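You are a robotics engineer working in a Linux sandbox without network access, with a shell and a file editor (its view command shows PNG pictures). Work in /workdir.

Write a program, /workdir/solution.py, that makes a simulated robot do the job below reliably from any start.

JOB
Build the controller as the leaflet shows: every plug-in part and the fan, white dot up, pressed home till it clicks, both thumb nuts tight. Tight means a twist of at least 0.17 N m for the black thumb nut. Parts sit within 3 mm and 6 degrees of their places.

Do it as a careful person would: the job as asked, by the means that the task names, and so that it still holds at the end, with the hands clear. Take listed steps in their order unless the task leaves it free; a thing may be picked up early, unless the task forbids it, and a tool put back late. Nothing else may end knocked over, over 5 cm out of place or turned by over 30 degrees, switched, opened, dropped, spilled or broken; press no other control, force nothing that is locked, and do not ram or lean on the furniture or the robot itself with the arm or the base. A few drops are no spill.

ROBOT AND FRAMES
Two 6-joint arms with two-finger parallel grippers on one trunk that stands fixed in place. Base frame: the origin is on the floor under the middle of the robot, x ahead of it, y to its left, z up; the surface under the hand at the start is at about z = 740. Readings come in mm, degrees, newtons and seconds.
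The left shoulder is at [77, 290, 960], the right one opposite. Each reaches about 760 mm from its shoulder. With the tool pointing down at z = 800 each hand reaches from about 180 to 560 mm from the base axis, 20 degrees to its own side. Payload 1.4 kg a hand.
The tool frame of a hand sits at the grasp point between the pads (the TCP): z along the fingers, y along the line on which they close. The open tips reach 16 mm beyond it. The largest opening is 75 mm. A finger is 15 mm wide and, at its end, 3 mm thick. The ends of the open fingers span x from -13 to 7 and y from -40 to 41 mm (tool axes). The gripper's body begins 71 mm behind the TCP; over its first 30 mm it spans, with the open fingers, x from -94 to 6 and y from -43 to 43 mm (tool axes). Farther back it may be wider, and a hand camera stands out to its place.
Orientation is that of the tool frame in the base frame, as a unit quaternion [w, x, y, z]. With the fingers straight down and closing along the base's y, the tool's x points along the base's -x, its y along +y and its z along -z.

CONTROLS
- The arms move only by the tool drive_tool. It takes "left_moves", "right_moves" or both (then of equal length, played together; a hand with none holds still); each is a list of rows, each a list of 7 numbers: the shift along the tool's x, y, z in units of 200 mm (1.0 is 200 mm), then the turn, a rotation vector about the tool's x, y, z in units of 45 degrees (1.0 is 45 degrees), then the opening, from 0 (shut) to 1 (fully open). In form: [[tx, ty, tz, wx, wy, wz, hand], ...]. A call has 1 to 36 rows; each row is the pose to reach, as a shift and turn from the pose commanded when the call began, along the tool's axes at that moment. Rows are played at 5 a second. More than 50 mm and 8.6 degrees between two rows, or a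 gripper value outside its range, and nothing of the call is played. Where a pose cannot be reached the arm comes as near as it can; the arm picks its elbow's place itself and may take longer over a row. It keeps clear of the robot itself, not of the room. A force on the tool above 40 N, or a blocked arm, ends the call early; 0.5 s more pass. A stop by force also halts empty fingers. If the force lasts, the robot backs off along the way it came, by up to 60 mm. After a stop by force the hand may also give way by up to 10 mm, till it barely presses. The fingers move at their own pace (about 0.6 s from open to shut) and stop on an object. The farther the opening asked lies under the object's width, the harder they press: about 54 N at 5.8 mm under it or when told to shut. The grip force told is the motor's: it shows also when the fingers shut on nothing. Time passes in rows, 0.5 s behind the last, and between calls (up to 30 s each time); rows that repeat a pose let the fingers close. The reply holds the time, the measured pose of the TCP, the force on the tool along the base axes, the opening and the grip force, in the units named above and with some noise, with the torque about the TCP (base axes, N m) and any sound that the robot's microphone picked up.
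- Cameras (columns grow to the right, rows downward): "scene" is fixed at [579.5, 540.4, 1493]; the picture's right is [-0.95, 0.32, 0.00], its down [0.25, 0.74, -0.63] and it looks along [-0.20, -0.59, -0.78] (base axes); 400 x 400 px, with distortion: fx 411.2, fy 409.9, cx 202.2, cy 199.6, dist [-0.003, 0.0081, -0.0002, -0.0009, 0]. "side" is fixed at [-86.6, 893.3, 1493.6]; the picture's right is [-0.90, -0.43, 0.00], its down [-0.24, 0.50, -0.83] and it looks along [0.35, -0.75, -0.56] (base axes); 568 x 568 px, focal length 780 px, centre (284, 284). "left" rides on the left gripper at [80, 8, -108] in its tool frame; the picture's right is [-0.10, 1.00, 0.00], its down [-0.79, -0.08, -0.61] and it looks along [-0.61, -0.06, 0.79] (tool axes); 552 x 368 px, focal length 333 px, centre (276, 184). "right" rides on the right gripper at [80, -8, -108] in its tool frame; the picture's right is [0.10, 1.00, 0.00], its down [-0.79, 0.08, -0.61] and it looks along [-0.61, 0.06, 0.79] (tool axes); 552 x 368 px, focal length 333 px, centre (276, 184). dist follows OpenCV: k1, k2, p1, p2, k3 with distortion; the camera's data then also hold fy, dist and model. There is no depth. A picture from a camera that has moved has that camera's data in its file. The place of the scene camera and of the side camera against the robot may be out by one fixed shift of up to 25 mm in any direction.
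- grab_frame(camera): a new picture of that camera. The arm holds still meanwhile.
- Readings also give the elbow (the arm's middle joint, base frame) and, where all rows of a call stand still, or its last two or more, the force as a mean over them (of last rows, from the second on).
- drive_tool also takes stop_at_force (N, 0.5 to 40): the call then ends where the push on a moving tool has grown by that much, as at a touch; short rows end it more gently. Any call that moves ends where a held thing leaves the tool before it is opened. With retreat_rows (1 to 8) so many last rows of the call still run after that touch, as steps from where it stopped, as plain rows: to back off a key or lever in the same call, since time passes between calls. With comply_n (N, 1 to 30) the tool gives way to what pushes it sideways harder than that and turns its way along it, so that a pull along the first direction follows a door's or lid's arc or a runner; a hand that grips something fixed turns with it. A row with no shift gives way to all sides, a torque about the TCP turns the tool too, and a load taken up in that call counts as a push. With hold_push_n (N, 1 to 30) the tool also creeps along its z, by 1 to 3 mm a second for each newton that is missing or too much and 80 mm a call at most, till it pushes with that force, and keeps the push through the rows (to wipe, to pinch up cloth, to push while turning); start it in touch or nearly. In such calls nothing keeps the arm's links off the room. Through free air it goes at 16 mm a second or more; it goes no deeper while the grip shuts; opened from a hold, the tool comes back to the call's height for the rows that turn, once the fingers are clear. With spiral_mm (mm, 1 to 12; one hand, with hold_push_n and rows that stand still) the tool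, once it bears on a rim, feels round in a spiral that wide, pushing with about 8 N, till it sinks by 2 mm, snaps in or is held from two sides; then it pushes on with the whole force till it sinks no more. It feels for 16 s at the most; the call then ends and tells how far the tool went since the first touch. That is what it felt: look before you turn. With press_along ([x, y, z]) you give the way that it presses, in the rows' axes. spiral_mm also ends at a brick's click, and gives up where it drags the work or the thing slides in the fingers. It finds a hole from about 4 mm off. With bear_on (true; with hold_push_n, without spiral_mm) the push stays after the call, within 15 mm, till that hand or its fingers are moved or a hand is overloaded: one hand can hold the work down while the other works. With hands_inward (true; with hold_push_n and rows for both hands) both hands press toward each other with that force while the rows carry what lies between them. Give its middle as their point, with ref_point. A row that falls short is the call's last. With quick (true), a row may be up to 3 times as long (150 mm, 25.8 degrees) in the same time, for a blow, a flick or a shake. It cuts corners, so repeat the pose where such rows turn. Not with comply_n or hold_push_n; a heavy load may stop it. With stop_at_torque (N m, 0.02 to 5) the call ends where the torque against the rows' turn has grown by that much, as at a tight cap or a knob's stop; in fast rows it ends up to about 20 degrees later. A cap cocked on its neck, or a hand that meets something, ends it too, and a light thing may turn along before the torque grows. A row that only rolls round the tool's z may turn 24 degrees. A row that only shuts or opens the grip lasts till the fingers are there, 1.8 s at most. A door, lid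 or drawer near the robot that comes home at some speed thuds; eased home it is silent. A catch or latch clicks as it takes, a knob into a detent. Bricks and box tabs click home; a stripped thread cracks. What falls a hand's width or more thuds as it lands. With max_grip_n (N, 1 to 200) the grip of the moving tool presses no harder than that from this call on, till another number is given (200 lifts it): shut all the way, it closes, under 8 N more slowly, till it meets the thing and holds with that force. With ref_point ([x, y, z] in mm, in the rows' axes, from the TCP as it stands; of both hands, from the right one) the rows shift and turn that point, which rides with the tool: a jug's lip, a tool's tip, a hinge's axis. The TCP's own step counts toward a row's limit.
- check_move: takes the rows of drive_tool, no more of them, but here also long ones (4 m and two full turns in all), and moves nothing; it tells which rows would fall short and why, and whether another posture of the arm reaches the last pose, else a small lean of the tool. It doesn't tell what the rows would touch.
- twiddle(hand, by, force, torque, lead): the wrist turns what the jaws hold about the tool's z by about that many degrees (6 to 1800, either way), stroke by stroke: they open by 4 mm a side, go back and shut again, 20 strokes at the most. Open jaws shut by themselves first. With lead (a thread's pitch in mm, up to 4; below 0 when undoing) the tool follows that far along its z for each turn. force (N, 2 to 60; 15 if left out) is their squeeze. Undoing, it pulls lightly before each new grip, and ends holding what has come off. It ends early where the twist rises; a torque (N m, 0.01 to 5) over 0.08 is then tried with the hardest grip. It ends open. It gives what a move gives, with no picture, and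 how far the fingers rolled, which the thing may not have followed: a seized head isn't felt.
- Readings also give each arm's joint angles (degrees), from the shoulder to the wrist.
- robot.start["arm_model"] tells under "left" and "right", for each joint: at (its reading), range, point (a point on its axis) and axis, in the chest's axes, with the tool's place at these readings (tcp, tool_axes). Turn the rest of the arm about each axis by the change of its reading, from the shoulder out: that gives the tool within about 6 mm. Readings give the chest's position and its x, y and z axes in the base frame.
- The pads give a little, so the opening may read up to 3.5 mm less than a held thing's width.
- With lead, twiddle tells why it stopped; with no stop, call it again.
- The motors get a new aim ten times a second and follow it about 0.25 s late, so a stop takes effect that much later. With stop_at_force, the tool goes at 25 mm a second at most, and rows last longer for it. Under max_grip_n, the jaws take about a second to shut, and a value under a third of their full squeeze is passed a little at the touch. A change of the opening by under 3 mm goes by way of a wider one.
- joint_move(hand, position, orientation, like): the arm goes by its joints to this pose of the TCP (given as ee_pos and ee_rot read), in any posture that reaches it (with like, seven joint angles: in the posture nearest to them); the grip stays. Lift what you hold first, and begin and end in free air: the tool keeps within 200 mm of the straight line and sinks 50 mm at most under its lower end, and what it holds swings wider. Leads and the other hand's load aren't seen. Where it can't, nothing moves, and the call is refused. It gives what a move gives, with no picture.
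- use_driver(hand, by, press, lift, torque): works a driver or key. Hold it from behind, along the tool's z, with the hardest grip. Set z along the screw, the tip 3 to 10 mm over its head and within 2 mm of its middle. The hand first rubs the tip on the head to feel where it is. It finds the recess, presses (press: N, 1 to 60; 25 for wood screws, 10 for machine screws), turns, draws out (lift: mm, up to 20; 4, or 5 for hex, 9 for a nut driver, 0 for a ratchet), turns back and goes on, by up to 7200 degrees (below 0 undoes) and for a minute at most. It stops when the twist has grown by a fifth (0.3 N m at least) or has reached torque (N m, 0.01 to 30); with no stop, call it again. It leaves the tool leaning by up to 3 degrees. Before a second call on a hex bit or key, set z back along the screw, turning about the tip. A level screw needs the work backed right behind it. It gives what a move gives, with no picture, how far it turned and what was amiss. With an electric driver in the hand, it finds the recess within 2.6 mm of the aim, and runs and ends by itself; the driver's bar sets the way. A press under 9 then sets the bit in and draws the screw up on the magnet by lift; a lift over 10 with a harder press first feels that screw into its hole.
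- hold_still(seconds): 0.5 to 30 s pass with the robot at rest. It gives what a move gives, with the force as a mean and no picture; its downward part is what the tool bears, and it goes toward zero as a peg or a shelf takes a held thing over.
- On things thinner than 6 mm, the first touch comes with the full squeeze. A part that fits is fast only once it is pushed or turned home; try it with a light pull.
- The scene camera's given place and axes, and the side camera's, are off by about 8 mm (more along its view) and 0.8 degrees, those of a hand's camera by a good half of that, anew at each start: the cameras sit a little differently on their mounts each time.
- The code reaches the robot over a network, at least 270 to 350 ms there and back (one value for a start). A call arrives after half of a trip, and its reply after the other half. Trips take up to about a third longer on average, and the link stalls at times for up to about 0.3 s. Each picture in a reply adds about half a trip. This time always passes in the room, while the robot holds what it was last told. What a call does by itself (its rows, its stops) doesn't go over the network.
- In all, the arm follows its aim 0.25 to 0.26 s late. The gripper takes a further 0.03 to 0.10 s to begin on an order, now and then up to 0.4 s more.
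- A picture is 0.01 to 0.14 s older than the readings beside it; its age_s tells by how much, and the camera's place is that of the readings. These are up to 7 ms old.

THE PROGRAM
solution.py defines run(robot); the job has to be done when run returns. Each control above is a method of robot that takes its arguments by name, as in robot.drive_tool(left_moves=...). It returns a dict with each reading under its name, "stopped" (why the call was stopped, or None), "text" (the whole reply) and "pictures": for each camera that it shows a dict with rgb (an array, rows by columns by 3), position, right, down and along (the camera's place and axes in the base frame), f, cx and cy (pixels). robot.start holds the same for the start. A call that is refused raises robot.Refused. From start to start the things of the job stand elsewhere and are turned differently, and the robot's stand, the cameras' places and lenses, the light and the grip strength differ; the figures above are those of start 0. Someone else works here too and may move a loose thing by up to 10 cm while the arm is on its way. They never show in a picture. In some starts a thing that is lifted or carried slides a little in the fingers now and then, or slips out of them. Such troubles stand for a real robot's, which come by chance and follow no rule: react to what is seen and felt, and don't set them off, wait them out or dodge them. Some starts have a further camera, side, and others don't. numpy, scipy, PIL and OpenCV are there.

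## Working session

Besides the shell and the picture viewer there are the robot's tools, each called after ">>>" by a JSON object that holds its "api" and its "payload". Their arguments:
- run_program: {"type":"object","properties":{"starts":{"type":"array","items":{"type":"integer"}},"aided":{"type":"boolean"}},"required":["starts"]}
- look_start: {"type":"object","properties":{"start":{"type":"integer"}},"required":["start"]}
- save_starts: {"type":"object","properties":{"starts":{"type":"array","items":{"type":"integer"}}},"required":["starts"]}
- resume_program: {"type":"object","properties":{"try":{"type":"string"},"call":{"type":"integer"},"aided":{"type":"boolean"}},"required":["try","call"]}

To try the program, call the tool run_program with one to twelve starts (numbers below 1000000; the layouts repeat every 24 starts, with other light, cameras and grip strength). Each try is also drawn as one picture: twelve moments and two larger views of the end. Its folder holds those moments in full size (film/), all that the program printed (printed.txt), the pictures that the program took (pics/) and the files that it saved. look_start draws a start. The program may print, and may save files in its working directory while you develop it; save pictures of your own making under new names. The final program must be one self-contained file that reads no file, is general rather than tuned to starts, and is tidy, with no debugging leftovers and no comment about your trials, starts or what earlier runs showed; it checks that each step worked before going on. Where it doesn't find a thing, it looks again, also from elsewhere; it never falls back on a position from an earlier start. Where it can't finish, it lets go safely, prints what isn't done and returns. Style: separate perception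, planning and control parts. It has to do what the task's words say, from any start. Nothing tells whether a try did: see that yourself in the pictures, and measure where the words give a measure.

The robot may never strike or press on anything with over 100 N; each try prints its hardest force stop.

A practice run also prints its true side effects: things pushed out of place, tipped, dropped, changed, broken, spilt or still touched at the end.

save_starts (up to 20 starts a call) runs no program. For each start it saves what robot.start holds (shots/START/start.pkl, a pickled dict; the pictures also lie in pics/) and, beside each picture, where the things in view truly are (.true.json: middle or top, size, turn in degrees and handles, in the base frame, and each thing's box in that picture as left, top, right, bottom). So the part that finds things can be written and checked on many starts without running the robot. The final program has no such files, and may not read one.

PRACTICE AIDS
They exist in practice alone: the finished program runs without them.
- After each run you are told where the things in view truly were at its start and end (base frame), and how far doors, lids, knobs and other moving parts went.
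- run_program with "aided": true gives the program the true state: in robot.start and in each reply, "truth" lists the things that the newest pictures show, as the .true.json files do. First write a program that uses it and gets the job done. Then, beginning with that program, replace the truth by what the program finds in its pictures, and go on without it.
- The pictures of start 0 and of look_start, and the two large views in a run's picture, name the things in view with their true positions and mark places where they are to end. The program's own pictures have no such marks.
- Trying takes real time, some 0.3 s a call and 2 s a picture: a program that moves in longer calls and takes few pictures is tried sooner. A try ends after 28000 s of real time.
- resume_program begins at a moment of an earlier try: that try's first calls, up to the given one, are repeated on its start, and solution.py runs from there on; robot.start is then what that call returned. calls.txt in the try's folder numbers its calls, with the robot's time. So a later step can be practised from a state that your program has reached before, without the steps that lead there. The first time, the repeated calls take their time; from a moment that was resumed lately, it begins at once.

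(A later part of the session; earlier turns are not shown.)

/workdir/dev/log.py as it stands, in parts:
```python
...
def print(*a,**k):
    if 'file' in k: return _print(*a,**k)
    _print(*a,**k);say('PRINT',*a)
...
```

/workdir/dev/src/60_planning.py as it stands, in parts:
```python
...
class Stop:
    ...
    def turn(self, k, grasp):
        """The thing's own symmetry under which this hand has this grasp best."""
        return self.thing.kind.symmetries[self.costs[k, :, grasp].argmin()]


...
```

```bash
cd /workdir/runs/033_start103; cut -c1-170 log.txt
```

```text
PRINT Trying again: a thing has slipped out of the fingers.
== nut c413 t921 cpu0
   look#0 c415 r bas94 boa75 bri77 hol96 
   look#1 c417 r bas93 fan93 nut95 
   identify nut [ 479. -106.  821.] -> [ 478. -107.  825.] merit 1.90 tilt 0
  enter nut [ 479. -108.  822.] m1.90  [err [12.3  7.3 -2.9] y0 t0/0]
  pick c417 right final=True w23.7 at[ 478. -105.  837.] lean5 q[21. 50. 66. 67. 95. 76.] grasp[-1.   0.  19.9] open8 risk1.7
   look#2 c419 r bas97 bri83 boa81 nut87 nut94 
   close w23.4
   shut w23.4 off [ 0.3  0.8 -0.6]  [err [11.6  8.9 -0.9] y0 t0/0]
    turn4 [-0.6 -1.4  2.7] F[ 2 -1  0] Tz0.02 w23.4  
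    turn28 [ 0.9 -1.3  2.9] F[ 0 -1 -2] Tz0.04 w23.8  
    turn28 [ 1.2 -1.2  2.1] F[-2 -2  0] Tz-0.01 w23.8  
    turn28 [ 1.4 -0.8  1.5] F[ 0  0 -1] Tz0.03 w23.4  
   ! c449 F[-2  0 -2] Tz-0.06 w22.7  25 (right hand): the torque grew by the amount asked 
    turn28 [2.  0.5 0.5] F[-2  0 -2] Tz-0.06 w22.7  25 (right hand): the torque grew by the amount asked 
    turn3 [2.5 0.5 0.4] F[1 0 0] Tz0.08 w22.7  
    turn3 [2.7 0.4 0.6] F[2 0 2] Tz0.05 w22.7  
    turn3 [3.  0.3 0.6] F[2 1 1] Tz0.07 w22.7  
    turn3 [3.1 0.1 0.2] F[2 0 1] Tz0.05 w22.7  
    turn3 [ 2.8 -0.1 -0. ] F[ 0 -1 -1] Tz0.07 w22.3  
    turn3 [ 2.9 -0.3 -0. ] F[-1  0  0] Tz0.04 w22.3  
    turn3 [ 0.6 -1.5  0.6] F[-1 -1  0] Tz0.09 w23.0  
    turn3 [ 0.9 -1.4  0.6] F[1 1 3] Tz0.21 w23.0  
    turn3 [ 0.9 -1.5  0.5] F[-2 -1  0] Tz0.08 w23.0  
    turn3 [ 1.4 -1.6  0.7] F[-2 -1  2] Tz0.55 w23.0  
== nut c474 t1058 cpu4
   look#3 c476 r bas85 fan92 boa78 
   look#4 c478 r  
   identify nut [ 360. -227.  747.] -> [ 360. -228.  747.] merit 1.96 tilt 0
  enter nut [ 360. -228.  747.] m1.96  [err [14.2  5.1 -0.1] y0 t0/0]
  pick c478 right final=False w23.7 at[ 360. -228.  763.] lean0 q[ 13.  36. 112.  37.  90.  -1.] grasp[ 0.   0.  22.8] open8 risk1.3 to[330.   0. 740.] tilt0
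   look#5 c480 r fan94 nut97 
   close w23.8
   shut w23.8 off [-0.4  0.3 -1.2]  [err [13.9  5.6 -0.1] y0 t0/0]
   look#6 c490 r *nut58  [err [10.1  6.4  0.3] y0 t0/1]
    push4 c493 [  76.  -146.1  -74. ]  F[0 0 4] Tz0.0 w23.8  
== nut c496 t1106 cpu19
   look#7 c498 r boa69 bas81 
   look#8 c500 r bas84 boa74 fan93 
   identify nut [330.  -1. 748.] -> [333.  -3. 746.] merit 1.92 tilt 0
  enter nut [332.  -2. 747.] m1.92  [err [ 8.8  5.6 -0.1] y0 t0/0]
  pick c500 left final=True w23.7 at[332.  -2. 760.] lean0 q[ 55.  46.  90.  43.  88. -69.] grasp[-0.   0.  19.8] open8 risk1.3
   look#9 c503 l bas98 nut96 
   close w22.3
   shut w22.3 off [-0.5  0.6 -1.5]  [err [ 8.7  5.6 -0. ] y0 t0/0]
   look#10 c512 l *nut75 bas98 boa96/13 hol97  [err [7.4 8.2 0.1] y0 t1/1]
    push4 c515 [ 1.2  0.3 11.1]  F[1 1 7] Tz-0.01 w22.3  
    push4 c516 [ 1.   0.6 11.4]  F[-2  1  3] Tz0.02 w22.3  
   look#11 c520 l *nut79 bas80 boa78 hol95/13  [err [ 6.4  8.1 -0.1] y0 t0/0]
   look#12 c523 l *nut76 bas96 boa94 hol97  [err [ 6.6  8.9 -0.3] y0 t0/1]
    push4 c526 [-0.2 -0.9  4.4]  F[-2  2  2] Tz-0.04 w22.3  
PRINT Trying again: a thing has slipped out of the fingers.
   look#13 c532 l bas92 boa77 bri60 
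   look#14 c534 l bas81 hol97 
   identify nut [475.  78. 822.] -> [475.  78. 828.] merit 1.88 tilt 0
  enter nut [475.  78. 828.] m1.88  [err [ 6.8  9.1 -0.2] y0 t0/0]
== nut c534 t1188 cpu26
   look#15 c536 l bas92 boa78 bri59 
   look#16 c538 l bas81 hol98 
   identify nut [475.  78. 828.] -> [475.  78. 828.] merit 1.81 tilt 0
  enter nut [475.  78. 828.] m1.81  [err [ 6.8  9.1 -0.3] y0 t0/0]
  pick c538 left final=True w23.7 at[475.  78. 838.] lean0 q[24. 51. 63. 66. 90. 82.] grasp[-0.   0.  19.8] open8 risk1.6
   look#17 c540 l bas98 bri89 boa96 hol97 nut90 
   close w23.8
   shut w23.8 off [ 0.3 -0.4 -0.2]  [err [ 7.1  9.3 -1.6] y0 t0/0]
    turn25 [-1.5  0.2  3.3] F[1 0 4] Tz0.0 w23.8  
    turn28 [-0.7 -0.4  3.3] F[ 4 -1  4] Tz0.06 w23.8  
    turn28 [-1.  -0.5  2.4] F[-2  2  0] Tz0.06 w23.0  
    turn28 [-1.5  0.3  2.3] F[ 2 -1  4] Tz0.05 w22.3  
    turn28 [-1.4  0.6  2.4] F[2 0 3] Tz0.01 w22.3  
    turn28 [-1.7  0.5  0.5] F[ 3 -2  2] Tz-0.01 w22.3  
    turn28 [-2.6  1.1  1.3] F[ 4 -3  4] Tz0.03 w22.3  
    turn28 [-1.5  0.7  0.4] F[ 2 -1  3] Tz0.04 w22.3  
    turn28 [-1.7  0.8 -0.4] F[ 3 -3  3] Tz0.02 w22.7  
   ! c590 F[-1  2 -1] Tz-0.01 w23.0  27 (left hand): the torque grew by the amount asked 
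    turn28 [-1.7  0.4 -0.5] F[-1  2 -1] Tz-0.01 w23.0  27 (left hand): the torque grew by the amount asked 
    turn3 [-1.3  0.2 -0.5] F[1 0 0] Tz0.09 w23.0  
    turn3 [-1.4  0.2 -0.7] F[ 2 -2  2] Tz0.09 w23.0  
    turn3 [-0.9 -0.2 -0.3] F[-2  1  0] Tz0.13 w23.8  
    turn3 [-0.8 -0.2 -0.1] F[-2  1 -1] Tz0.15 w23.8  
    turn3 [-1.   0.  -0.2] F[2 0 0] Tz0.15 w23.8  
    turn3 [-1.4  0.2 -0.1] F[-1  1  0] Tz0.2 w23.8  
    turn3 [-1.5  0.2 -0.1] F[-1  0  0] Tz0.24 w23.8  
    turn3 [-0.9  0.  -0.1] F[-1  0  0] Tz0.3 w23.8  
    turn3 [-0.9 -0.1  0.2] F[ 1 -1  2] Tz0.37 w23.8  
== fan c614 t1412 cpu30
   look#18 c616 l  
   look#19 c619 r boa78 bas79 
   identify fan [ 353. -163.  750.] -> [ 354. -164.  750.] merit 1.97 tilt 1
  enter fan [ 354. -164.  750.] m1.97  [err [13.5  5.1 -0.2] y2 t0/0]
  pick c619 right final=True w39.6 at[ 351. -161.  767.] lean15 q[ 25.  28. 123.  27. 104.  61.] grasp[-4.8  0.  27.1] open8 risk0.9
   look#20 c621 r bas95 boa64/10 fan93 
   close w38.9
   shut w38.9 off [-0.4 -0.7 -0.4]  [err [13.4  5.3 -0.5] y2 t0/0]
   look#21 c636 r *fan86 bri52 boa70 bas0 hol95  [err [ 8.8  8.4 -0.3] y1 t0/0]
   look#22 c640 r *fan74 bri58 boa64 bas0 hol95  [err [ 9.5  8.3 -0.2] y1 t0/1]
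PRINT Trying again: a thing has slipped out of the fingers.
   look#23 c649 r bri53 boa71 bas91 hol96/25 
   look#24 c651 r bri53 boa77 bas99 
   identify fan [477. -14. 825.] -> [476. -14. 829.] merit 1.63 tilt 5
  enter fan [476. -14. 829.] m1.63  [err [8.7 8.  0.7] y4 t0/6]
== fan c651 t1474 cpu33
   look#25 c653 r bri52 boa75 bas83 hol96/23 
   look#26 c655 r bri51 boa71 bas98 
   identify fan [476. -14. 829.] -> [477. -14. 828.] merit 1.53 tilt 3
  enter fan [478. -15. 825.] m1.53  [err [11.3  6.5 -3.3] y2 t0/6]
  pick c655 left final=True w39.6 at[472. -16. 843.] lean25 q[ 41.  50.  63.  47. 105.  37.] grasp[-6.3  0.  28.2] open8 risk1.5
   look#27 c658 l bri69 bas0 boa65 hol95/10 fan52 
   close w38.9
   shut w38.9 off [ 1.4 -0.5 -0.4]  [err [10.8  7.5 -2.9] y2 t1/6]
   look#28 c669 l *fan86/12 bri50 bas0 boa75 hol95  [err [10.3  8.4 -1.6] y1 t5/6]
   look#29 c672 l *fan82 bri54 bas0 boa44 hol93  [err [10.1  7.9 -1.2] y2 t0/1]
   look#30 c674 l *fan82 bri62 bas0 boa42 hol93  [err [ 9.6  8.  -0.5] y1 t0/0]
    push25 c677 [-0.7  2.9  0.4] y-0.0 F[-2  0 10] Tz-0.01 w38.9  [-0.2, 0.2, -0.4]
   look#31 c685 l *fan84 bri60 bas0 boa43 hol94  [err [ 9.4  8.8 -0.3] y2 t0/0]
    push25 c688 [-2.6  2.7 -3.6] y0.1 F[ 1 -5  6] Tz0.35 w39.2  5 (left hand): it sank and bears again, or is held from two sides [0.6, 0.5, -1.6] heard: snap
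   look#32 c692 l bri41 bas0 boa0 hol92 fan88 
   left at [-1.1  0.4  0.4 -0.2 -0.9 -0.5] True  [err [8.1 9.1 0.6] y1 t1/0]
PRINT The controller is built.
END c693 t1562 cpu38
```

```bash
cd /workdir/runs; python3 - <<'E'
import glob,re
for f in sorted(glob.glob('/workdir/runs/029_start*/log.txt')+glob.glob('/workdir/runs/030_start*/log.txt')):
    seq=[];n=0
    for l in open(f):
        m=re.match(r'\s+turn(\d+) .*Tz(\S+) w(\S+)',l)
        if m:
            if m[1]=='3': seq.append(m[2].replace('0.','.'))
            else: n+=int(m[1])*8;seq.append('|')
        if 'left at' in l and seq: print(f[14:-8][-9:],n,' '.join(seq).lstrip('| ')[-100:]);seq=[];n=0
        if l.startswith('=='): seq=[];n=0
E
```

```text
9_start84 2320 .07 .04 .08 .06 .03 .04 .08 .04 .09 .08 .03 .07 .06 .06 .55
9_start84 2376 .14 .19 .25 .25 .29 .36
9_start85 2320 .12 .16 .2 .26 .27 .37
9_start85 2240 .08 .12 .21 .15 .19 .24 .38
9_start86 2240 .1 .15 .11 .04 .13 .14 .31 .28 .4
9_start86 2240 .1 .12 .15 .15 .21 .3 .32 .37
9_start87 2320 .15 .15 .21 .26 .32 .3 .31 .45
9_start87 2240 .12 .09 .19 .28 .16 .28 .35
9_start88 2320 .13 .1 .06 .12 .13 .18 .12 .21 .19 .25 .26 .27 .25 .32
9_start88 2320 .1 .12 .05 .06 .07 .07 .12 .05 .09 .07 .1 .11 .06 .06 .09 .05 -.05 .06 .53
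9_start89 2240 .12 .13 .16 .21 .21 .19 .28 .26 .12 .25 .41
9_start89 2240 .07 .13 .12 .03 .11 .18 .21 .21 .29 .37
9_start90 2240 .14 .16 .07 .17 .21 .22 .29 .28 .35
9_start90 2320 .11 .12 .21 .2 .27 .3 .36
9_start91 2288 .12 .13 .15 .17 .2 .2 .25 .4
9_start91 2312  .09 .09 .06 .06 .08 .04 .1 .05 .06 .02 | .08 .05 .1 .03 .03 .05 .06 .13 .07 .08 .07 .08 .08 .05 .46
9_start92 2240 .09 .12 .19 .2 .21 .24 .38
9_start92 2240 .12 .26 .19 .2 .19 .27 .42
9_start93 2320 .09 .18 .17 .19 .29 .38
9_start93 2320 .1 .15 .23 .15 .3 .32 .37
9_start94 2320 .11 .23 .2 .23 .28 .28 .33 .38
9_start94 2208  .07 .05 .07 .03 .03 .02 .03 .06 .06 .02 .07 .05 .05 | .14 .1 .16 .17 .23 .3 .19 .19 .04 .14 .29 .42
9_start95 2288 .13 .1 .16 .25 .27 .18 .33
9_start95 2376 .12 .15 .16 .19 .24 .27 .36
_start100 2240 .06 .1 .12 .18 .11 .23 .24 .2 .26 .34
_start100 2376 .08 .17 .16 .18 .25 .33
_start101 2320 .09 .14 .15 .18 .27 .21 .33
_start101 2376 .09 .14 .19 .2 .26 .32 .34 .37
_start102 2240 .1 .12 .17 .16 .2 .24 .35
_start102 2320 .09 .13 .15 .18 .2 .27 .33
_start104 2464 .56
_start104 2288 .09 -.02 .12 .13 .15 .17 .2 .13 -.02 .22 .3 .32 .38
_start105 2432 .07 .1 .13 .09 .08 .13 .07 .08 .14 .07 .02 .05 .06 .04 .04 .07 | | .16 .3 .27 .41
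_start105 2472 .07 .01 .04 .03 .04 .03 .02 .08 .05 .08 .09 .09 .13 .08 .09 .07 | .15 .13 .11 .09 .1 .13 .47
_start106 2496 .04 .12 .09 .07 .11 .13 .16 .12 .21 .15 .21 .2 .22 .22 .23 .25 | | .19 .28 .41
_start106 2240 .08 .12 .14 .21 .16 .23 .06 .09 .28 .3 .37
0_start96 2320 .1 .14 .16 .25 .29 .29 .34
0_start96 2296 .02 .05 .07 .05 .02 .06 .07 .08 .1 .09 .11 .1 | | | | .23 .06 .1 .04 .07 .04 .07 .08 .07 .06 .08 .51
0_start97 2240 .07 .11 .09 .24 .05 .08 .22 .25 .3 .41
0_start97 2240 .1 .06 .12 .18 .31 .29 .05 .18 .27 .3 .45
0_start98 2320 .13 .13 .19 .22 .26 .33
0_start98 2240 .09 .13 .24 .25 .31 .31 .34
0_start99 2320 .12 .1 .17 .18 .24 .27 .33
0_start99 2376 .11 .2 .16 .26 .28 .31 .39
```

```bash
cd /workdir/runs; grep -l crack 0[23]*/log.txt; python3 - <<'E'
import glob,re
for f in sorted(glob.glob('/workdir/runs/029_start*/log.txt')+glob.glob('/workdir/runs/030_start*/log.txt')):
    seq=[];n=0;first=None;z=[]
    for l in open(f):
        m=re.match(r'\s+turn(\d+) \[(.*?)\].*Tz(\S+) w(\S+)\s*(\d+)?',l)
        if m:
            z.append(m[2].split())
            if m[1]=='3': seq.append(float(m[3]));n+=5;w=m[4]
            else:
                n+=(int(m[5])-1.5 if m[5] else int(m[1]))*7.8
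                if m[5] and first is None: first=n
        if 'left at' in l and seq: print(f[14:-8][-9:],'first stop',round(first),'end',round(n),'JUMP' if seq[-1]>.44 and (len(seq)<2 or seq[-2]<.15) else '    ',seq[-3:],z[-1],w);seq=[];n=0;first=None
        if l.startswith('=='): seq=[];n=0;first=None
E
awk '/== nut/{c++} c==1' 029_start84/log.txt | grep -v look | tail -22 | cut -c1-150;  awk '/== nut/{c++} c==1' 030_start104/log.txt | grep -v look | tail -8 | cut -c1-150
```

```text
9_start84 first stop 2188 end 2263 JUMP [0.06, 0.06, 0.55] ['-0.7', '-2.1', '-0.6'] 23.0
9_start84 first stop 2133 end 2163      [0.25, 0.29, 0.36] ['-1.2', '0.4', '2.1'] 22.3
9_start85 first stop 2204 end 2234      [0.26, 0.27, 0.37] ['0.2', '0.8', '1.5'] 22.1
9_start85 first stop 2157 end 2192      [0.19, 0.24, 0.38] ['1.3', '0.7', '-0.7'] 22.1
9_start86 first stop 2165 end 2210      [0.31, 0.28, 0.4] ['1.6', '1.', '0.4'] 22.0
9_start86 first stop 2165 end 2205      [0.3, 0.32, 0.37] ['-0.3', '1.3', '1.'] 23.2
9_start87 first stop 2204 end 2244      [0.3, 0.31, 0.45] ['0.3', '0.5', '1.5'] 22.4
9_start87 first stop 2157 end 2192      [0.16, 0.28, 0.35] ['-0.9', '0.2', '1.3'] 23.5
9_start88 first stop 2242 end 2312      [0.27, 0.25, 0.32] ['1.2', '-0.6', '0.1'] 22.6
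9_start88 first stop 2164 end 2260 JUMP [-0.05, 0.06, 0.53] ['-0.6', '1.8', '0.3'] 23.0
9_start89 first stop 2157 end 2212      [0.12, 0.25, 0.41] ['-2.2', '-0.4', '0.'] 22.0
9_start89 first stop 2157 end 2207      [0.21, 0.29, 0.37] ['0.3', '0.', '0.3'] 23.1
9_start90 first stop 2157 end 2202      [0.29, 0.28, 0.35] ['1.2', '1.1', '1.'] 22.4
9_start90 first stop 2180 end 2215      [0.27, 0.3, 0.36] ['-1.3', '-0.6', '-1.'] 23.4
9_start91 first stop 2204 end 2244      [0.2, 0.25, 0.4] ['-1.5', '-0.2', '-1.'] 23.4
9_start91 first stop 1954 end 2261 JUMP [0.08, 0.05, 0.46] ['1.5', '-1.2', '0.7'] 22.9
9_start92 first stop 2165 end 2200      [0.21, 0.24, 0.38] ['1.7', '0.6', '0.4'] 23.3
9_start92 first stop 2157 end 2192      [0.19, 0.27, 0.42] ['1.7', '1.6', '-1.8'] 23.5
9_start93 first stop 2204 end 2234      [0.19, 0.29, 0.38] ['0.5', '-0.2', '0.6'] 22.2
9_start93 first stop 2196 end 2231      [0.3, 0.32, 0.37] ['-0.', '0.2', '0.9'] 22.2
9_start94 first stop 2172 end 2212      [0.28, 0.33, 0.38] ['2.1', '-0.5', '0.5'] 22.4
9_start94 first stop 1931 end 2238      [0.14, 0.29, 0.42] ['5.1', '0.', '1.1'] 22.4
9_start95 first stop 2149 end 2184      [0.27, 0.18, 0.33] ['-0.4', '-2.2', '-0.2'] 22.5
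9_start95 first stop 2188 end 2223      [0.24, 0.27, 0.36] ['-0.', '-0.9', '-1.'] 22.2
_start100 first stop 2149 end 2199      [0.2, 0.26, 0.34] ['1.8', '1.', '1.1'] 23.4
_start100 first stop 2133 end 2163      [0.18, 0.25, 0.33] ['0.1', '0.5', '-1.'] 23.1
_start101 first stop 2180 end 2215      [0.27, 0.21, 0.33] ['0.9', '-1.1', '1.8'] 22.4
_start101 first stop 2133 end 2173      [0.32, 0.34, 0.37] ['1.2', '-0.5', '0.6'] 23.7
_start102 first stop 2157 end 2192      [0.2, 0.24, 0.35] ['0.9', '0.4', '1.'] 23.4
_start102 first stop 2188 end 2223      [0.2, 0.27, 0.33] ['-1.7', '0.1', '-1.5'] 22.2
_start104 first stop 2188 end 2193 JUMP [0.56] ['1.4', '0.1', '-0.5'] 22.9
_start104 first stop 2211 end 2276      [0.3, 0.32, 0.38] ['1.6', '-2.6', '-0.6'] 22.3
_start105 first stop 1923 end 2214      [0.3, 0.27, 0.41] ['-2.1', '0.4', '-0.1'] 23.8
_start105 first stop 2250 end 2377 JUMP [0.1, 0.13, 0.47] ['-0.4', '-2.6', '-0.5'] 22.0
_start106 first stop 2079 end 2209      [0.19, 0.28, 0.41] ['0.3', '-1.', '1.1'] 22.4
_start106 first stop 2157 end 2212      [0.28, 0.3, 0.37] ['0.7', '0.1', '0.6'] 22.0
0_start96 first stop 2196 end 2231      [0.29, 0.29, 0.34] ['0.9', '0.3', '-1.6'] 22.4
0_start96 first stop 90 end 2322 JUMP [0.06, 0.08, 0.51] ['0.5', '2.3', '0.6'] 23.0
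0_start97 first stop 2157 end 2207      [0.25, 0.3, 0.41] ['2.4', '-0.3', '0.8'] 22.4
0_start97 first stop 2149 end 2204      [0.27, 0.3, 0.45] ['1.', '0.9', '1.'] 22.4
0_start98 first stop 2188 end 2218      [0.22, 0.26, 0.33] ['2.2', '-0.3', '1.'] 22.3
0_start98 first stop 2110 end 2145      [0.31, 0.31, 0.34] ['0.8', '-1.', '0.1'] 22.3
0_start99 first stop 2196 end 2231      [0.24, 0.27, 0.33] ['1.7', '1.2', '0.4'] 22.4
0_start99 first stop 2141 end 2176      [0.28, 0.31, 0.39] ['0.1', '0.3', '0.'] 23.8
    turn29 [-0.5 -0.4  1.4] F[0 1 4] Tz0.03 w22.3  
    turn29 [ 0.4 -0.   1. ] F[2 1 3] Tz0.04 w22.3  
    turn29 [ 0.1 -0.   0.3] F[ 0 -1  4] Tz0.06 w22.3  
    turn29 [ 0.3 -0.1 -0.6] F[0 1 2] Tz0.07 w22.3  
   ! c487 F[-3 -1  0] Tz-0.11 w22.1  21 (right hand): the torque grew by the amount asked 
    turn29 [ 0.5  1.1 -0.8] F[-3 -1  0] Tz-0.11 w22.1  21 (right hand): the torque grew by the amount asked 
    turn3 [ 0.3  0.9 -0.6] F[ 1 -1  1] Tz0.07 w22.1  
    turn3 [ 0.4  0.8 -0.7] F[1 0 1] Tz0.04 w22.1  
    turn3 [ 1.   0.7 -0.4] F[1 0 2] Tz0.08 w22.1  
    turn3 [ 1.1  0.8 -0.5] F[1 0 1] Tz0.06 w22.1  
    turn3 [ 1.5  0.6 -0.8] F[ 0 -1  0] Tz0.03 w22.1  
    turn3 [ 1.6  0.8 -0.8] F[1 0 1] Tz0.04 w22.1  
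    turn3 [ 1.5  0.5 -0.9] F[2 1 2] Tz0.08 w22.1  
    turn3 [ 1.3  0.5 -0.9] F[3 1 2] Tz0.04 w22.1  
    turn3 [ 1.8  0.7 -1. ] F[1 0 2] Tz0.09 w22.1  
    turn3 [ 2.   0.7 -1. ] F[1 0 1] Tz0.08 w22.1  
    turn3 [ 1.6  0.4 -0.9] F[0 0 0] Tz0.03 w22.1  
    turn3 [ 0.6 -0.5 -1.2] F[ 2 -1  1] Tz0.07 w22.1  
    turn3 [ 0.9 -0.3 -1. ] F[1 0 0] Tz0.06 w22.1  
    turn3 [ 0.6 -0.6 -1.3] F[ 2 -1  1] Tz0.06 w22.1  
    turn3 [-0.7 -2.1 -0.6] F[-2 -2  0] Tz0.55 w23.0  
   left at [ 0.4  0.4  0.5 -0.2  0.1  0. ] True  [err [ 4.4 -9.4 -0.3] y0 t0/0]
    turn28 [-0.4 -0.5 -0.3] F[-1  1 -1] Tz0.01 w22.3  
    turn28 [-1.2 -0.5  1.6] F[1 1 5] Tz0.06 w22.3  
    turn28 [-0.8 -0.6 -1.1] F[0 0 2] Tz0.06 w22.3  
    turn28 [-0.4 -0.5 -1.9] F[ 1 -1  1] Tz0.14 w22.3  
   ! c612 F[0 0 2] Tz0.08 w22.6  2 (right hand): the torque grew by the amount asked 
    turn28 [ 2.5  0.8 -0.5] F[0 0 2] Tz0.08 w22.6  2 (right hand): the torque grew by the amount asked 
    turn3 [ 1.4  0.1 -0.5] F[-1 -2 -1] Tz0.56 w22.9  
   left at [ 0.1  0.4  0.6 -0.2 -0.   5.1] True  [err [ 2.6 -9.7  0.2] y0 t0/0]
```

```bash
cd /workdir/runs; grep -B9 -A12 "did not get round" 030_start102/log.txt | cut -c1-220 | head -70; grep -B7 "did not get round" 029_start92/log.txt | cut -c1-220
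```

```text
   look#37 c149 l bas83 boa93/9 hol94 dri96 fus68 rel79 ter87 
   left at [ 0.  -0.  -0.4 -0.1  0.2 -0.3] True  [err [-2.4  2.4 -0.7] y0 t0/0]
== driver c149 t261 cpu37
   look#38 c151 l  
   look#39 c153 l hol83 
   identify driver [707. 245. 749.] -> [707. 244. 750.] merit 1.52 tilt 0
  enter driver [707. 244. 749.] m1.52  [err [-3.4  5.3 -0.6] y1 t0/0]
  pick c153 left final=True w13.7 at[698. 246. 766.] lean40 q[ 5. 73. 43. 22. 88. -3.] grasp[ 0.   9.3 26.5] open8 risk2.5
   look#40 c155 l dri78 
PRINT Trying again: the hand did not get round the driver.
== driver c163 t281 cpu39
   look#41 c165 l  
   look#42 c167 l hol84 
   identify driver [707. 244. 749.] -> [707. 244. 750.] merit 1.55 tilt 0
  enter driver [707. 244. 749.] m1.55  [err [-3.4  5.4 -0.5] y1 t0/0]
  pick c167 left final=True w13.7 at[698. 246. 766.] lean40 q[ 5. 73. 43. 22. 87. -3.] grasp[ 0.   9.3 26.5] open8 risk4.0
   look#43 c169 l dri77 
PRINT Trying again: the hand did not get round the driver.
== driver c174 t296 cpu43
   look#44 c176 l  
   look#45 c178 l hol85 
   identify driver [707. 244. 749.] -> [707. 244. 749.] merit 1.69 tilt 0
  enter driver [707. 244. 749.] m1.69  [err [-3.3  5.4 -0.5] y1 t0/0]
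  pick c178 left final=True w13.7 at[698. 246. 766.] lean40 q[ 5. 73. 43. 22. 88. -3.] grasp[ 0.   9.3 26.5] open8 risk5.5
   look#46 c180 l dri74 
   close w12.9
   shut w12.9 off [-0.5 -0.1 -0.4]  [err [-3.1  5.2 -0.6] y1 t0/0]
   look#47 c188 l *dri70 bas84 boa67 hol91 fus84 rel87 ter89  [err [-0.9  1.9 -1.2] y0 t0/0]
    push25 c191 [ 0.8  2.5 -1.4] y0.2 F[-5  0  7] Tz-0.02 w12.9  5 (left hand): it sank and bears again, or is held from two sides [-0.4, -0.1, -4.3] heard: snap
   look#48 c195 l boa78 bas80 hol91 dri80 fus76 rel90 ter88 
== driver c157 t294 cpu45
   look#37 c159 l rel76 hol91 
   look#38 c161 l hol88 rel81 
   identify driver [649. 241. 758.] -> [650. 240. 757.] merit 1.61 tilt 1
  enter driver [649. 241. 758.] m1.61  [err [-13.7   7.   -0.6] y-0 t0/0]
  pick c161 left final=True w18.3 at[642. 246. 777.] lean30 q[  3.  67.  49.  33.  75. -19.] grasp[-8.8  0.  28.2] open8 risk1.8
   look#39 c163 l hol90 dri73 rel81 
PRINT Trying again: the hand did not get round the driver.
--
== spacer c296 t514 cpu63
   look#68 c298 l hol95 spa54 
   look#69 c300 l hol97 bas69 boa86 
   identify spacer [445. 174. 771.] -> [437. 188. 772.] merit 2.25 tilt 0
  enter spacer [438. 188. 772.] m2.25  [err [-12.5   5.4   0.5] y0 t0/0]
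  pick c300 left final=True w14.0 at[438. 194. 793.] lean35 q[  7.  35. 105.  32.  53. -76.] grasp[-5.2  0.  43.5] open8 risk1.6
   look#70 c302 l hol89 bas78 boa58 bri0 spa33/12 spa40 
PRINT Trying again: the hand did not get round the spacer.
--
== spacer c358 t640 cpu93
   look#81 c360 l hol94 
   look#82 c362 l bas92 boa78 
   identify spacer [333. 131. 763.] -> [335. 133. 762.] merit 1.61 tilt 0
  enter spacer [335. 133. 762.] m1.61  [err [-12.8   5.3   0.2] y0 t0/0]
  pick c362 left final=True w14.0 at[336. 136. 786.] lean15 q[ 30.  23. 122.  27.  73. -69.] grasp[-2.3  0.  45.7] open8 risk1.4
   look#83 c364 l boa88 bas77 spa37/13 nut0 
PRINT Trying again: the hand did not get round the spacer.
```

```bash
cd /workdir/runs; awk '/== spacer/{c++} c==1' 030_start98/log.txt | cut -c1-130 | head -75
```

```text
== spacer c333 t638 cpu66
   look#76 c335 r spa93 
   look#77 c337 r boa90 bas74 spa93/10 
   identify spacer [329.  95. 762.] -> [329.  96. 762.] merit 2.20 tilt 0
  enter spacer [328.  96. 762.] m2.20  [err [10.2 -2.7  0.3] y0 t0/0]
  pick c337 right final=True w14.0 at[327.  94. 786.] lean15 q[57. 50. 76. 39. 90. -4.] grasp[-2.3  0.  45.7] open8 risk1.3
   look#78 c339 r hol87 spa87 
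   close w12.2
   shut w12.2 off [-0.1 -0.8 -0.6]  [err [10.8 -3.1 -0.3] y0 t0/0]
   look#79 c351 r *spa88 bri94 nut89  [err [ 6.8 -6.5 -1.7] y0 t0/0]
   look#80 c354 r *spa87 bri96 nut96  [err [ 6.3 -6.8 -1.4] y0 t0/0]
    push4 c357 [ 0.8  0.5 45.6]  F[-1  0  1] Tz0.04 w12.2  
    push4 c358 [ 0.3  0.3 45.1]  F[-1  1  5] Tz0.0 w12.2  
    push4 c359 [ 0.8  0.4 45. ]  F[1 0 7] Tz0.01 w12.2  
    push4 c360 [ 0.4  0.4 45.3]  F[-1 -1  1] Tz-0.01 w12.2  
    push4 c361 [ 1.2  0.4 45. ]  F[2 1 8] Tz0.01 w12.2  
    push4 c362 [ 0.1  0.2 45.5]  F[-1 -1  1] Tz-0.02 w12.2  
    push4 c363 [ 0.9  0.5 45.1]  F[-1 -1  2] Tz0.01 w12.2  
   look#81 c367 r *spa87 bri94 nut92  [err [ 7.  -7.1 -1.2] y0 t0/0]
    push4 c370 [-0.6  2.1 59.2]  F[0 0 7] Tz-0.02 w12.2  
    push4 c371 [ 0.3  2.3 59.3]  F[-1  0  1] Tz-0.02 w12.2  
   look#82 c375 r *spa84 bri96 nut96  [err [ 6.1 -6.4 -1.2] y0 t0/0]
    push4 c378 [ 2.4 -0.3 45.3]  F[0 0 6] Tz-0.06 w12.2  
    push4 c379 [ 2.5 -0.1 45.5]  F[-1  0  3] Tz0.02 w12.2  
    push4 c380 [ 2.  -0.2 45.4]  F[-1  0  3] Tz0.05 w12.2  
    push4 c381 [ 1.6 -0.1 45.2]  F[1 1 9] Tz0.01 w12.2  
    push4 c382 [ 1.9  0.2 45.3]  F[-1  0  3] Tz0.0 w12.2  
    push4 c383 [ 2.7  0.1 45.3]  F[0 0 8] Tz-0.01 w12.2  
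    push4 c384 [ 1.7 -0.  45.5]  F[0 0 6] Tz0.02 w12.2  
   look#83 c391 r *spa83 bri93 nut86  [err [ 6.9 -6.3 -1.5] y0 t0/0]
    push4 c394 [ 3.1 -1.1 59.5]  F[-3 -1  3] Tz0.02 w12.2  
    push4 c395 [ 2.4  0.6 48.2]  F[1 0 0] Tz0.0 w12.2  
    push4 c396 [ 2.1  0.7 45.6]  F[0 0 5] Tz-0.03 w12.2  
    push4 c397 [ 1.8  0.5 45.6]  F[0 0 4] Tz-0.01 w12.2  
    push4 c398 [ 2.   0.5 45.4]  F[0 1 9] Tz0.04 w12.2  
    push4 c399 [ 2.3  0.8 45.5]  F[-1 -2  3] Tz0.01 w12.2  
    push4 c400 [ 1.8  0.6 45.6]  F[1 0 6] Tz-0.02 w12.2  
    push4 c401 [ 1.4  0.6 45.5]  F[ 0 -1  3] Tz-0.01 w12.2  
    push4 c402 [ 2.7  0.6 45.4]  F[-2  0  4] Tz0.01 w12.2  
   look#84 c406 r *spa85 bri95 nut91  [err [ 6.7 -6.  -0.7] y0 t0/1]
    push4 c409 [ 1.6 -0.5 37.8]  F[ 0 -1  0] Tz0.02 w12.2  
    push4 c410 [1.6 0.1 8.2]  F[-1 -1  0] Tz-0.01 w12.2  
    push4 c411 [ 1.4  0.4 -0.7]  F[1 2 7] Tz-0.05 w12.2  
    push5 c412 [ 1.4  0.4 -0.7]  F[1 0 6] Tz0.01 w12.2  
   look#85 c416 r bri95 bas81 spa93 
   left at [ 0.5  0.4  0.5  0.2 -0.5  0. ] True  [err [ 5.8 -5.1  0.7] y0 t0/0]
```

```bash
cd /workdir/dev/src; cat 00_head.py 10_geometry.py; sed -n 1,20p 30_shapes.py; python3 -m pyflakes --version 2>/dev/null; cd ..; python3 build.py; awk 'length>150' ../solution.py | wc -l; grep -n -i "start [0-9]\|trial\|debug\|todo\|earlier run" ../solution.py
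```

```text
"""Builds the sorter controller as its leaflet shows.

Layout of this file: geometry, the arms' kinematics, shapes of the things, perception, planning, control, the job.
Lengths are in mm and angles in degrees; a pose is a 4 x 4 matrix.
"""
import functools
import itertools
import re

import cv2
import numpy as np

# ======================================================================================================================
# Geometry
# ======================================================================================================================

RAD = np.pi / 180
UP = np.array([0.0, 0.0, 1.0])


def rot(vector):
    return cv2.Rodrigues(np.asarray(vector, float) * RAD)[0]


def rx(angle):
    return rot([angle, 0, 0])


def ry(angle):
    return rot([0, angle, 0])


def rz(angle):
    return rot([0, 0, angle])


def rotvec(R):
    v = np.array([R[2, 1] - R[1, 2], R[0, 2] - R[2, 0], R[1, 0] - R[0, 1]]) / 2
    s, c = np.linalg.norm(v), (np.trace(R) - 1) / 2
    if s < 1e-4:
        return v / RAD if c > 0 else cv2.Rodrigues(np.ascontiguousarray(R))[0].ravel() / RAD
    return v * (np.arctan2(s, c) / s / RAD)


def pose(R=None, p=(0, 0, 0)):
    T = np.eye(4)
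    T[:3, 3] = p
    if R is not None:
        T[:3, :3] = R
    return T


def shift(x=0.0, y=0.0, z=0.0):
    return pose(None, (x, y, z))


def about(R, point):
    """A rotation about a point."""
    return pose(R, point - R @ point)


def flat(x, y, z, yaw):
    return pose(rz(yaw), (x, y, z))


def inv(T):
    return pose(T[:3, :3].T, -T[:3, :3].T @ T[:3, 3])


def apply(T, points):
    return np.asarray(points, float) @ T[:3, :3].T + T[:3, 3]


def apply_each(poses, points):
    """The points as each of a stack of poses carries them."""
    return points @ poses[:, :3, :3].transpose(0, 2, 1) + poses[:, None, :3, 3]


def twist(T):
    """Shift and rotation vector of a pose, as six numbers."""
    return np.r_[T[:3, 3], rotvec(T[:3, :3])]


def untwist(x):
    return pose(rot(x[3:]), x[:3])


def skew(v):
    return np.array([[0, -v[2], v[1]], [v[2], 0, -v[0]], [-v[1], v[0], 0]])


def adjoint(T):
    """Carries a small twist from the frame T into the frame in which T is given."""
    A = np.zeros((6, 6))
    A[:3, :3] = A[3:, 3:] = T[:3, :3]
    A[:3, 3:] = skew(T[:3, 3]) @ T[:3, :3] * RAD
    return A


def spread(*sigmas, frame=None):
    """The covariance of a twist with these standard deviations; `frame` is the rotation into the axes they refer to."""
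    R = np.kron(np.eye(2), np.eye(3) if frame is None else frame[:3, :3])
    return R.T @ np.diag(np.square(sigmas, dtype=float)) @ R


def unit(v):
    v = np.asarray(v, float)
    return v / np.maximum(np.linalg.norm(v, axis=-1, keepdims=True), 1e-12)


def wrap(angle, period=360.0):
    return (angle + period / 2) % period - period / 2


def yaw_of(T):
    return np.arctan2(T[1, 0], T[0, 0]) / RAD


def angle_between(a, b):
    return np.arccos(np.clip(unit(a) @ unit(b), -1, 1)) / RAD


def turn_onto(a, b):
    """The shortest rotation that takes direction a to direction b."""
    axis = np.cross(a, b)
    if np.linalg.norm(axis) < 1e-9:
        axis = np.cross(a, [0.3, 0.5, 0.8])
    return rot(unit(axis) * angle_between(a, b))


def blend(A, B, share):
    return pose(A[:3, :3] @ rot(share * rotvec(A[:3, :3].T @ B[:3, :3])), A[:3, 3] + share * (B[:3, 3] - A[:3, 3]))


def steps_to(A, B, length, angle):
    """Poses on the straight way from A to B, no farther apart than that."""
    way = twist(inv(A) @ B)
    count = int(max(np.linalg.norm(way[:3]) / length, np.linalg.norm(way[3:]) / angle)) + 1
    return [blend(A, B, k / count) for k in range(1, count)] + [B]


def from_quaternion(q):
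    w, x, y, z = unit(q)
    return np.eye(3) + 2 * w * skew([x, y, z]) + 2 * skew([x, y, z]) @ skew([x, y, z])


class Solid:
    """A convex solid spanned by two matching rings of corners."""

    def __init__(self, ring_a, ring_b, stuff):
        n = len(ring_a)
        self.stuff = stuff
        self.corners = np.array([*ring_a, *ring_b], float)
        faces = [list(range(n)), list(range(n, 2 * n))] + [[i, (i + 1) % n, n + (i + 1) % n, n + i] for i in range(n)]
        middle = self.corners.mean(0)
        self.planes = []
        for face in faces:
            ring = self.corners[face]
            normal = unit(np.cross(ring, np.roll(ring, -1, 0)).sum(0))
            normal *= np.sign(normal @ (ring.mean(0) - middle))
            self.planes.append([*normal, (ring @ normal).max()])
        self.edges = []
        for i in range(n):
            j = (i + 1) % n
            self.edges += [(i, j, 0, 2 + i), (n + i, n + j, 1, 2 + i), (j, n + j, 2 + i, 2 + j)]


def prism(outline, z0, z1, stuff):
    return Solid([(x, y, z0) for x, y in outline], [(x, y, z1) for x, y in outline], stuff)


def box(x, y, length, width, z0, z1, stuff):
    return prism([(x + i * length / 2, y + j * width / 2) for i, j in ((1, 1), (-1, 1), (-1, -1), (1, -1))], z0, z1, stuff)


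def rod(x, y, diameter, z0, z1, stuff, sides=16, turn=0.0):
    angles = np.arange(sides) * 2 * np.pi / sides + turn * RAD
    return prism(np.c_[x + diameter / 2 * np.cos(angles), y + diameter / 2 * np.sin(angles)], z0, z1, stuff)


def walls(x, y, length, width, thickness, z0, z1, stuff, funnel=0.0):
    """Four walls round an opening; their tops slope inward by the depth of the funnel."""
    section = ((0, z0), (thickness, z0), (thickness, z1 - funnel), (0, z1))
    solids = []
    for s in (1, -1):
        solids.append(Solid(*[[(x + e * length / 2, y + s * (width / 2 - d), z) for d, z in section] for e in (1, -1)], stuff))
        solids.append(Solid(*[[(x + s * (length / 2 - d), y + e * width / 2, z) for d, z in section] for e in (1, -1)], stuff))
    return solids


class Shape:
    """A rigid thing made of convex solids."""

    def __init__(self, solids):
        self.solids = solids
        self.stuff = np.array([s.stuff for s in solids] + [OTHER])
        self.corners = np.vstack([s.corners for s in solids])
        self.planes = np.vstack([s.planes for s in solids])
        self.first_plane = np.cumsum([0] + [len(s.planes) for s in solids])[:-1]
        self.first_corner = np.cumsum([0] + [len(s.corners) for s in solids])[:-1]
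        self.edges = np.vstack([np.array(s.edges) + [c, c, p, p] for s, c, p in zip(solids, self.first_corner, self.first_plane)])
        self.edge_owner = np.concatenate([np.full(len(s.edges), k) for k, s in enumerate(solids)])
        self.low, self.high = self.corners.min(0), self.corners.max(0)
        self.middle = (self.low + self.high) / 2
        self.radius = np.linalg.norm(self.high - self.middle)

    def points(self):
        """Points along all edges, a few millimetres apart."""
        a, b = self.corners[self.edges[:, 0]], self.corners[self.edges[:, 1]]
        step = np.clip(self.radius / 30, 2.5, 6)
        points = np.vstack([self.corners] + [np.linspace(p, q, int(np.linalg.norm(q - p) / step) + 2) for p, q in zip(a, b)])
        return points[np.unique(np.round(points / step), axis=0, return_index=True)[1]]

    def cast(self, origin, rays):
        """For each ray from the origin: the solid that it hits first (-1 for none), and at which multiple of the ray."""
        slope = (self.planes[:, :3] @ rays.T).astype(np.float32)
        slope[np.abs(slope) < 1e-9] = 1e-9
        t = (self.planes[:, 3] - self.planes[:, :3] @ origin).astype(np.float32)[:, None] / slope
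        enter = np.maximum.reduceat(np.where(slope < 0, t, -np.inf), self.first_plane)
        leave = np.minimum.reduceat(np.where(slope > 0, t, np.inf), self.first_plane)
        enter[(enter > leave) | (enter < 0)] = np.inf
        depth = enter.min(0)
        return np.where(np.isfinite(depth), enter.argmin(0), -1), depth

    def distance(self, points):
        """A lower bound of each point's distance from the shape; below zero inside."""
        planes, listed = self.planes.astype(np.float32), points.reshape(-1, 3).astype(np.float32)
        least = np.full(len(listed), np.inf, np.float32)
        for some in np.split(planes, self.first_plane[1:]):
            np.minimum(least, (some[:, :3] @ listed.T - some[:, 3:]).max(0), out=least)
        return least.reshape(points.shape[:-1])


def resting(shape, R, x, y, ground):
    """The pose of a shape that is turned by R, with its middle over (x, y) and its lowest corner on the ground."""
    middle = R @ shape.middle
    return pose(R, (x - middle[0], y - middle[1], ground - (shape.corners @ R[2]).min()))


# ======================================================================================================================
# The things and the hand
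# ======================================================================================================================

OTHER, GREEN, BLACK, GREY, METAL, WHITE, IVORY, YELLOW, ORANGE, RED, PURPLE, BLUE, HOLE, MIRROR = range(14)

TABLE_TOP, MAT_THICKNESS, REST_HEIGHT = 740.0, 9.0, 8.0
PLUGS = {'processor': (42, 8), 'driver': (8, 16), 'fuse': (14, 4.4), 'relay': (13, 9), 'terminal': (12, 8)}
# The sockets on the board, in the leaflet's order.
SOCKETS = [('processor', -44, 34.3), ('driver', -66, -32), ('driver', -30, -32), ('driver', 6, -32),
           ('fuse', 54, 2.1), ('relay', 52, 36.3), ('terminal', 44, -36), ('terminal', 80, -36)]
PLUG_HEIGHT, SOCKET_HEIGHT, FRAME_HEIGHT = 6.5, 7.0, 6.0
POSTS = [(92, 6), (-92, 6)]
BASE_THICKNESS, POST_TOP, STANDOFF = 6.8, 71.5, 9.2
BOARD_THICKNESS, BRIDGE_THICKNESS = 1.6, 3.0
SPACER_LENGTH, NUT_HEIGHT = 44.5, 14.0


def dot(x, y, diameter, z, stuff, facing=1):
    return rod(x, y, diameter, z, z + 0.02 * facing, stuff, 12 if diameter < 12 else 24)
2420 lines
1
2193:        for trial in range(24):
2209:            if trial == 0 and self.thing.kind.colour == IVORY and not beside:
```

```bash
cd /workdir/dev && ls && wc -l src/* && ls /workdir /workdir/runs | tail -60
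```

```text
aid.py
base0.py
board.pkl
bound.pkl
build.py
cal0.pkl
cal18.pkl
cams.pkl
cov.py
cov2.py
d0.py
d1.py
d2.py
d3.py
d4.py
d5.py
d6.py
e1.py
e2.py
e3.py
e4.py
e5.py
ed.py
fault.py
fingers.pkl
idcases.pkl
k0.py
l1.py
lib.py
lib_old.py
log.py
m1.py
m10.py
m11.py
m12.py
m13.py
m14.py
m15.py
m16.py
m2.py
m3.py
m4.py
m5.py
m6.py
m7.py
m8.py
m9.py
mask_005_start0_left.npy
mask_005_start0_right.npy
mask_006_start13_left.npy
mask_006_start13_right.npy
mask_006_start3_left.npy
mask_006_start3_right.npy
n1.py
n2.py
others.pkl
p1.py
p2.py
pr.sh
q1.py
q2.py
q3.py
q4.py
q5.py
q6.py
q7.py
r1.py
r2.py
r3.py
r4.py
r5.py
r6.py
res.py
sh.sh
sheet.py
show_truth.py
skip.py
src
src_022
src_024
src_026
src_028
src_029
src_030
src_old
t1.py
t10.py
t11.py
t12.py
t13.py
t2.py
t3.py
t4.py
t5.py
t6.py
t7.py
t8.py
t9.py
tj.py
tr0.py
u1.py
u10.py
u11.py
u12.py
u13.py
u14.py
u2.py
u3.py
u4.pkl
u4.py
u5.py
u6.py
u7.py
u8.py
u9.py
v1.py
v10.py
v11.pkl
v11.py
v12.py
v13.py
v2.py
v3.py
v4.py
v5.py
v6.py
v7.py
v8.py
v9.py
w26.pkl
w30.pkl
w32.pkl
w33.pkl
w34.pkl
w36.pkl
w42.pkl
w43.pkl
w45.pkl
w46.pkl
x1.py
    12 src/00_head.py
   228 src/10_geometry.py
   101 src/20_arm.py
   134 src/30_shapes.py
   243 src/40_edges.py
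   191 src/45_search.py
   212 src/50_world.py
   220 src/55_finder.py
   394 src/60_planning.py
   133 src/70_control.py
   443 src/75_arms.py
   109 src/80_job.py
  2420 total
022_start57
022_start58
022_start59
023_start48
023_start52
023_start55
024_start60
024_start61
024_start62
024_start63
024_start64
024_start65
024_start66
024_start67
024_start68
024_start69
024_start70
024_start71
025_start0
026_start72
026_start73
026_start74
026_start75
026_start76
026_start77
026_start78
026_start79
026_start80
026_start81
026_start82
026_start83
027_start67
028_start80
029_start84
029_start85
029_start86
029_start87
029_start88
029_start89
029_start90
029_start91
029_start92
029_start93
029_start94
029_start95
030_start100
030_start101
030_start102
030_start103
030_start104
030_start105
030_start106
030_start107
030_start96
030_start97
030_start98
030_start99
031_start103
032_start103
033_start103
```

```bash
cd /workdir/dev && cat src/80_job.py
```

```text
# ======================================================================================================================
# The job
# ======================================================================================================================

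class Job:
    ATTEMPTS = 14
    RISKY = 8.5

    def __init__(self, robot):
        self.arms = Arms(robot)
        self.world, self.scout, self.fitter = self.arms.world, Scout(self.arms), Fitter(self.arms)
        self.open_steps = list(LEAFLET)

    def prepare(self):
        for hand in self.arms.hands.values():
            self.arms.calibrate(hand)
        self.persist(self.scout.survey)

    def build(self):
        while self.open_steps:
            self.persist(functools.partial(self.attempt, self.open_steps[0]))
            self.open_steps.pop(0)

    def persist(self, action):
        """Repeats an action till it tells that it has worked, and makes good after each mishap."""
        trouble = 'a thing did not come to sit in its place'
        for _ in range(self.ATTEMPTS):
            try:
                if action():
                    return
            except Mishap as mishap:
                trouble = str(mishap)
                print(f'Trying again: {trouble}.')
                self.recover()
        raise Defeat(trouble)

    def attempt(self, step):
        """Brings a thing one stage nearer to its place; True once it is seen or felt to sit there."""
        world, thing = self.world, self.scout.fetch(step.kind, step.goal(self.world)[:2, 3])
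        if step.is_begun(world, thing):
            self.finish_nut(step, thing)
        elif not (step.loose and step.is_met(world, thing) or self.carry(step, thing)):
            return False
        world.build_in(thing, world.one(step.parent), step.seat)
        return True

    def carry(self, step, thing):
        """Takes a thing to its place, or else to where it can be taken better; True if it is in its place."""
        transfer = self.arms.planner.transfer(thing, step)
        drag = (transfer is None or transfer.risk > self.RISKY) and not thing.kind.large and self.arms.planner.drag(thing)
        if drag:
            self.fitter.drag(thing, *drag)
            return False
        if transfer is None:
            thing.failures.append((HANDS[0], np.eye(4)))
            raise Mishap(f'there is no way to take the {step.kind.name}')
        self.fitter.grip(transfer)
        self.fitter.lift(self.fitter.hand)
        if not transfer.final:
            self.fitter.set_down(transfer.target @ transfer.leave, transfer.target @ transfer.leave @ transfer.grasp)
            return False
        self.fitter.mount(step, transfer.leave)
        if step.loose and not thing.confirmed:
            self.scout.confirm(thing, 230)
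        return not step.loose or thing.misses < 2 and step.is_met(self.world, thing)

    def finish_nut(self, step, nut):
        """Takes hold of a nut that is on its post already, and makes it tight."""
        self.world.put(nut, shift(z=Fitter.THREAD_START / 2) @ step.goal(self.world), spread(1, 1, 2, 0.3, 0.3, 0.01))
        transfer = self.arms.planner.transfer(nut, step)
        if transfer is None or not transfer.final:
            raise Mishap('there is no way to turn the nut')
        self.fitter.grip(transfer)
        self.fitter.tighten(step)

    def recover(self):
        """Empties the hands, and finds what has been dropped or shifted."""
        for _ in range(3):
            try:
                lost = self.fitter.recover()
                if lost:
                    self.scout.retrieve(lost)
                if self.world.assembly() and all(thing.misses for thing in self.world.assembly()):
                    self.scout.update(self.world.assembly()[-1])
                return
            except Mishap as mishap:
                print(f'While making good: {mishap}.')
        raise Defeat('the hands could not be freed')

    def wind_up(self):
        """Leaves both hands empty and clear of the work."""
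        for action in (self.fitter.put_down_here, *[functools.partial(self.arms.park, hand) for hand in self.arms.hands.values()]):
            try:
                action()
            except Mishap as mishap:
                print(f'While clearing the hands: {mishap}.')


def run(robot):
    job = Job(robot)
    try:
        job.prepare()
        job.build()
    except (Defeat, Mishap) as reason:
        print(f'Stopped, because {reason}.')
    job.wind_up()
    print('Not done: ' + ', '.join(step.kind.name for step in job.open_steps) if job.open_steps else 'The controller is built.')
```

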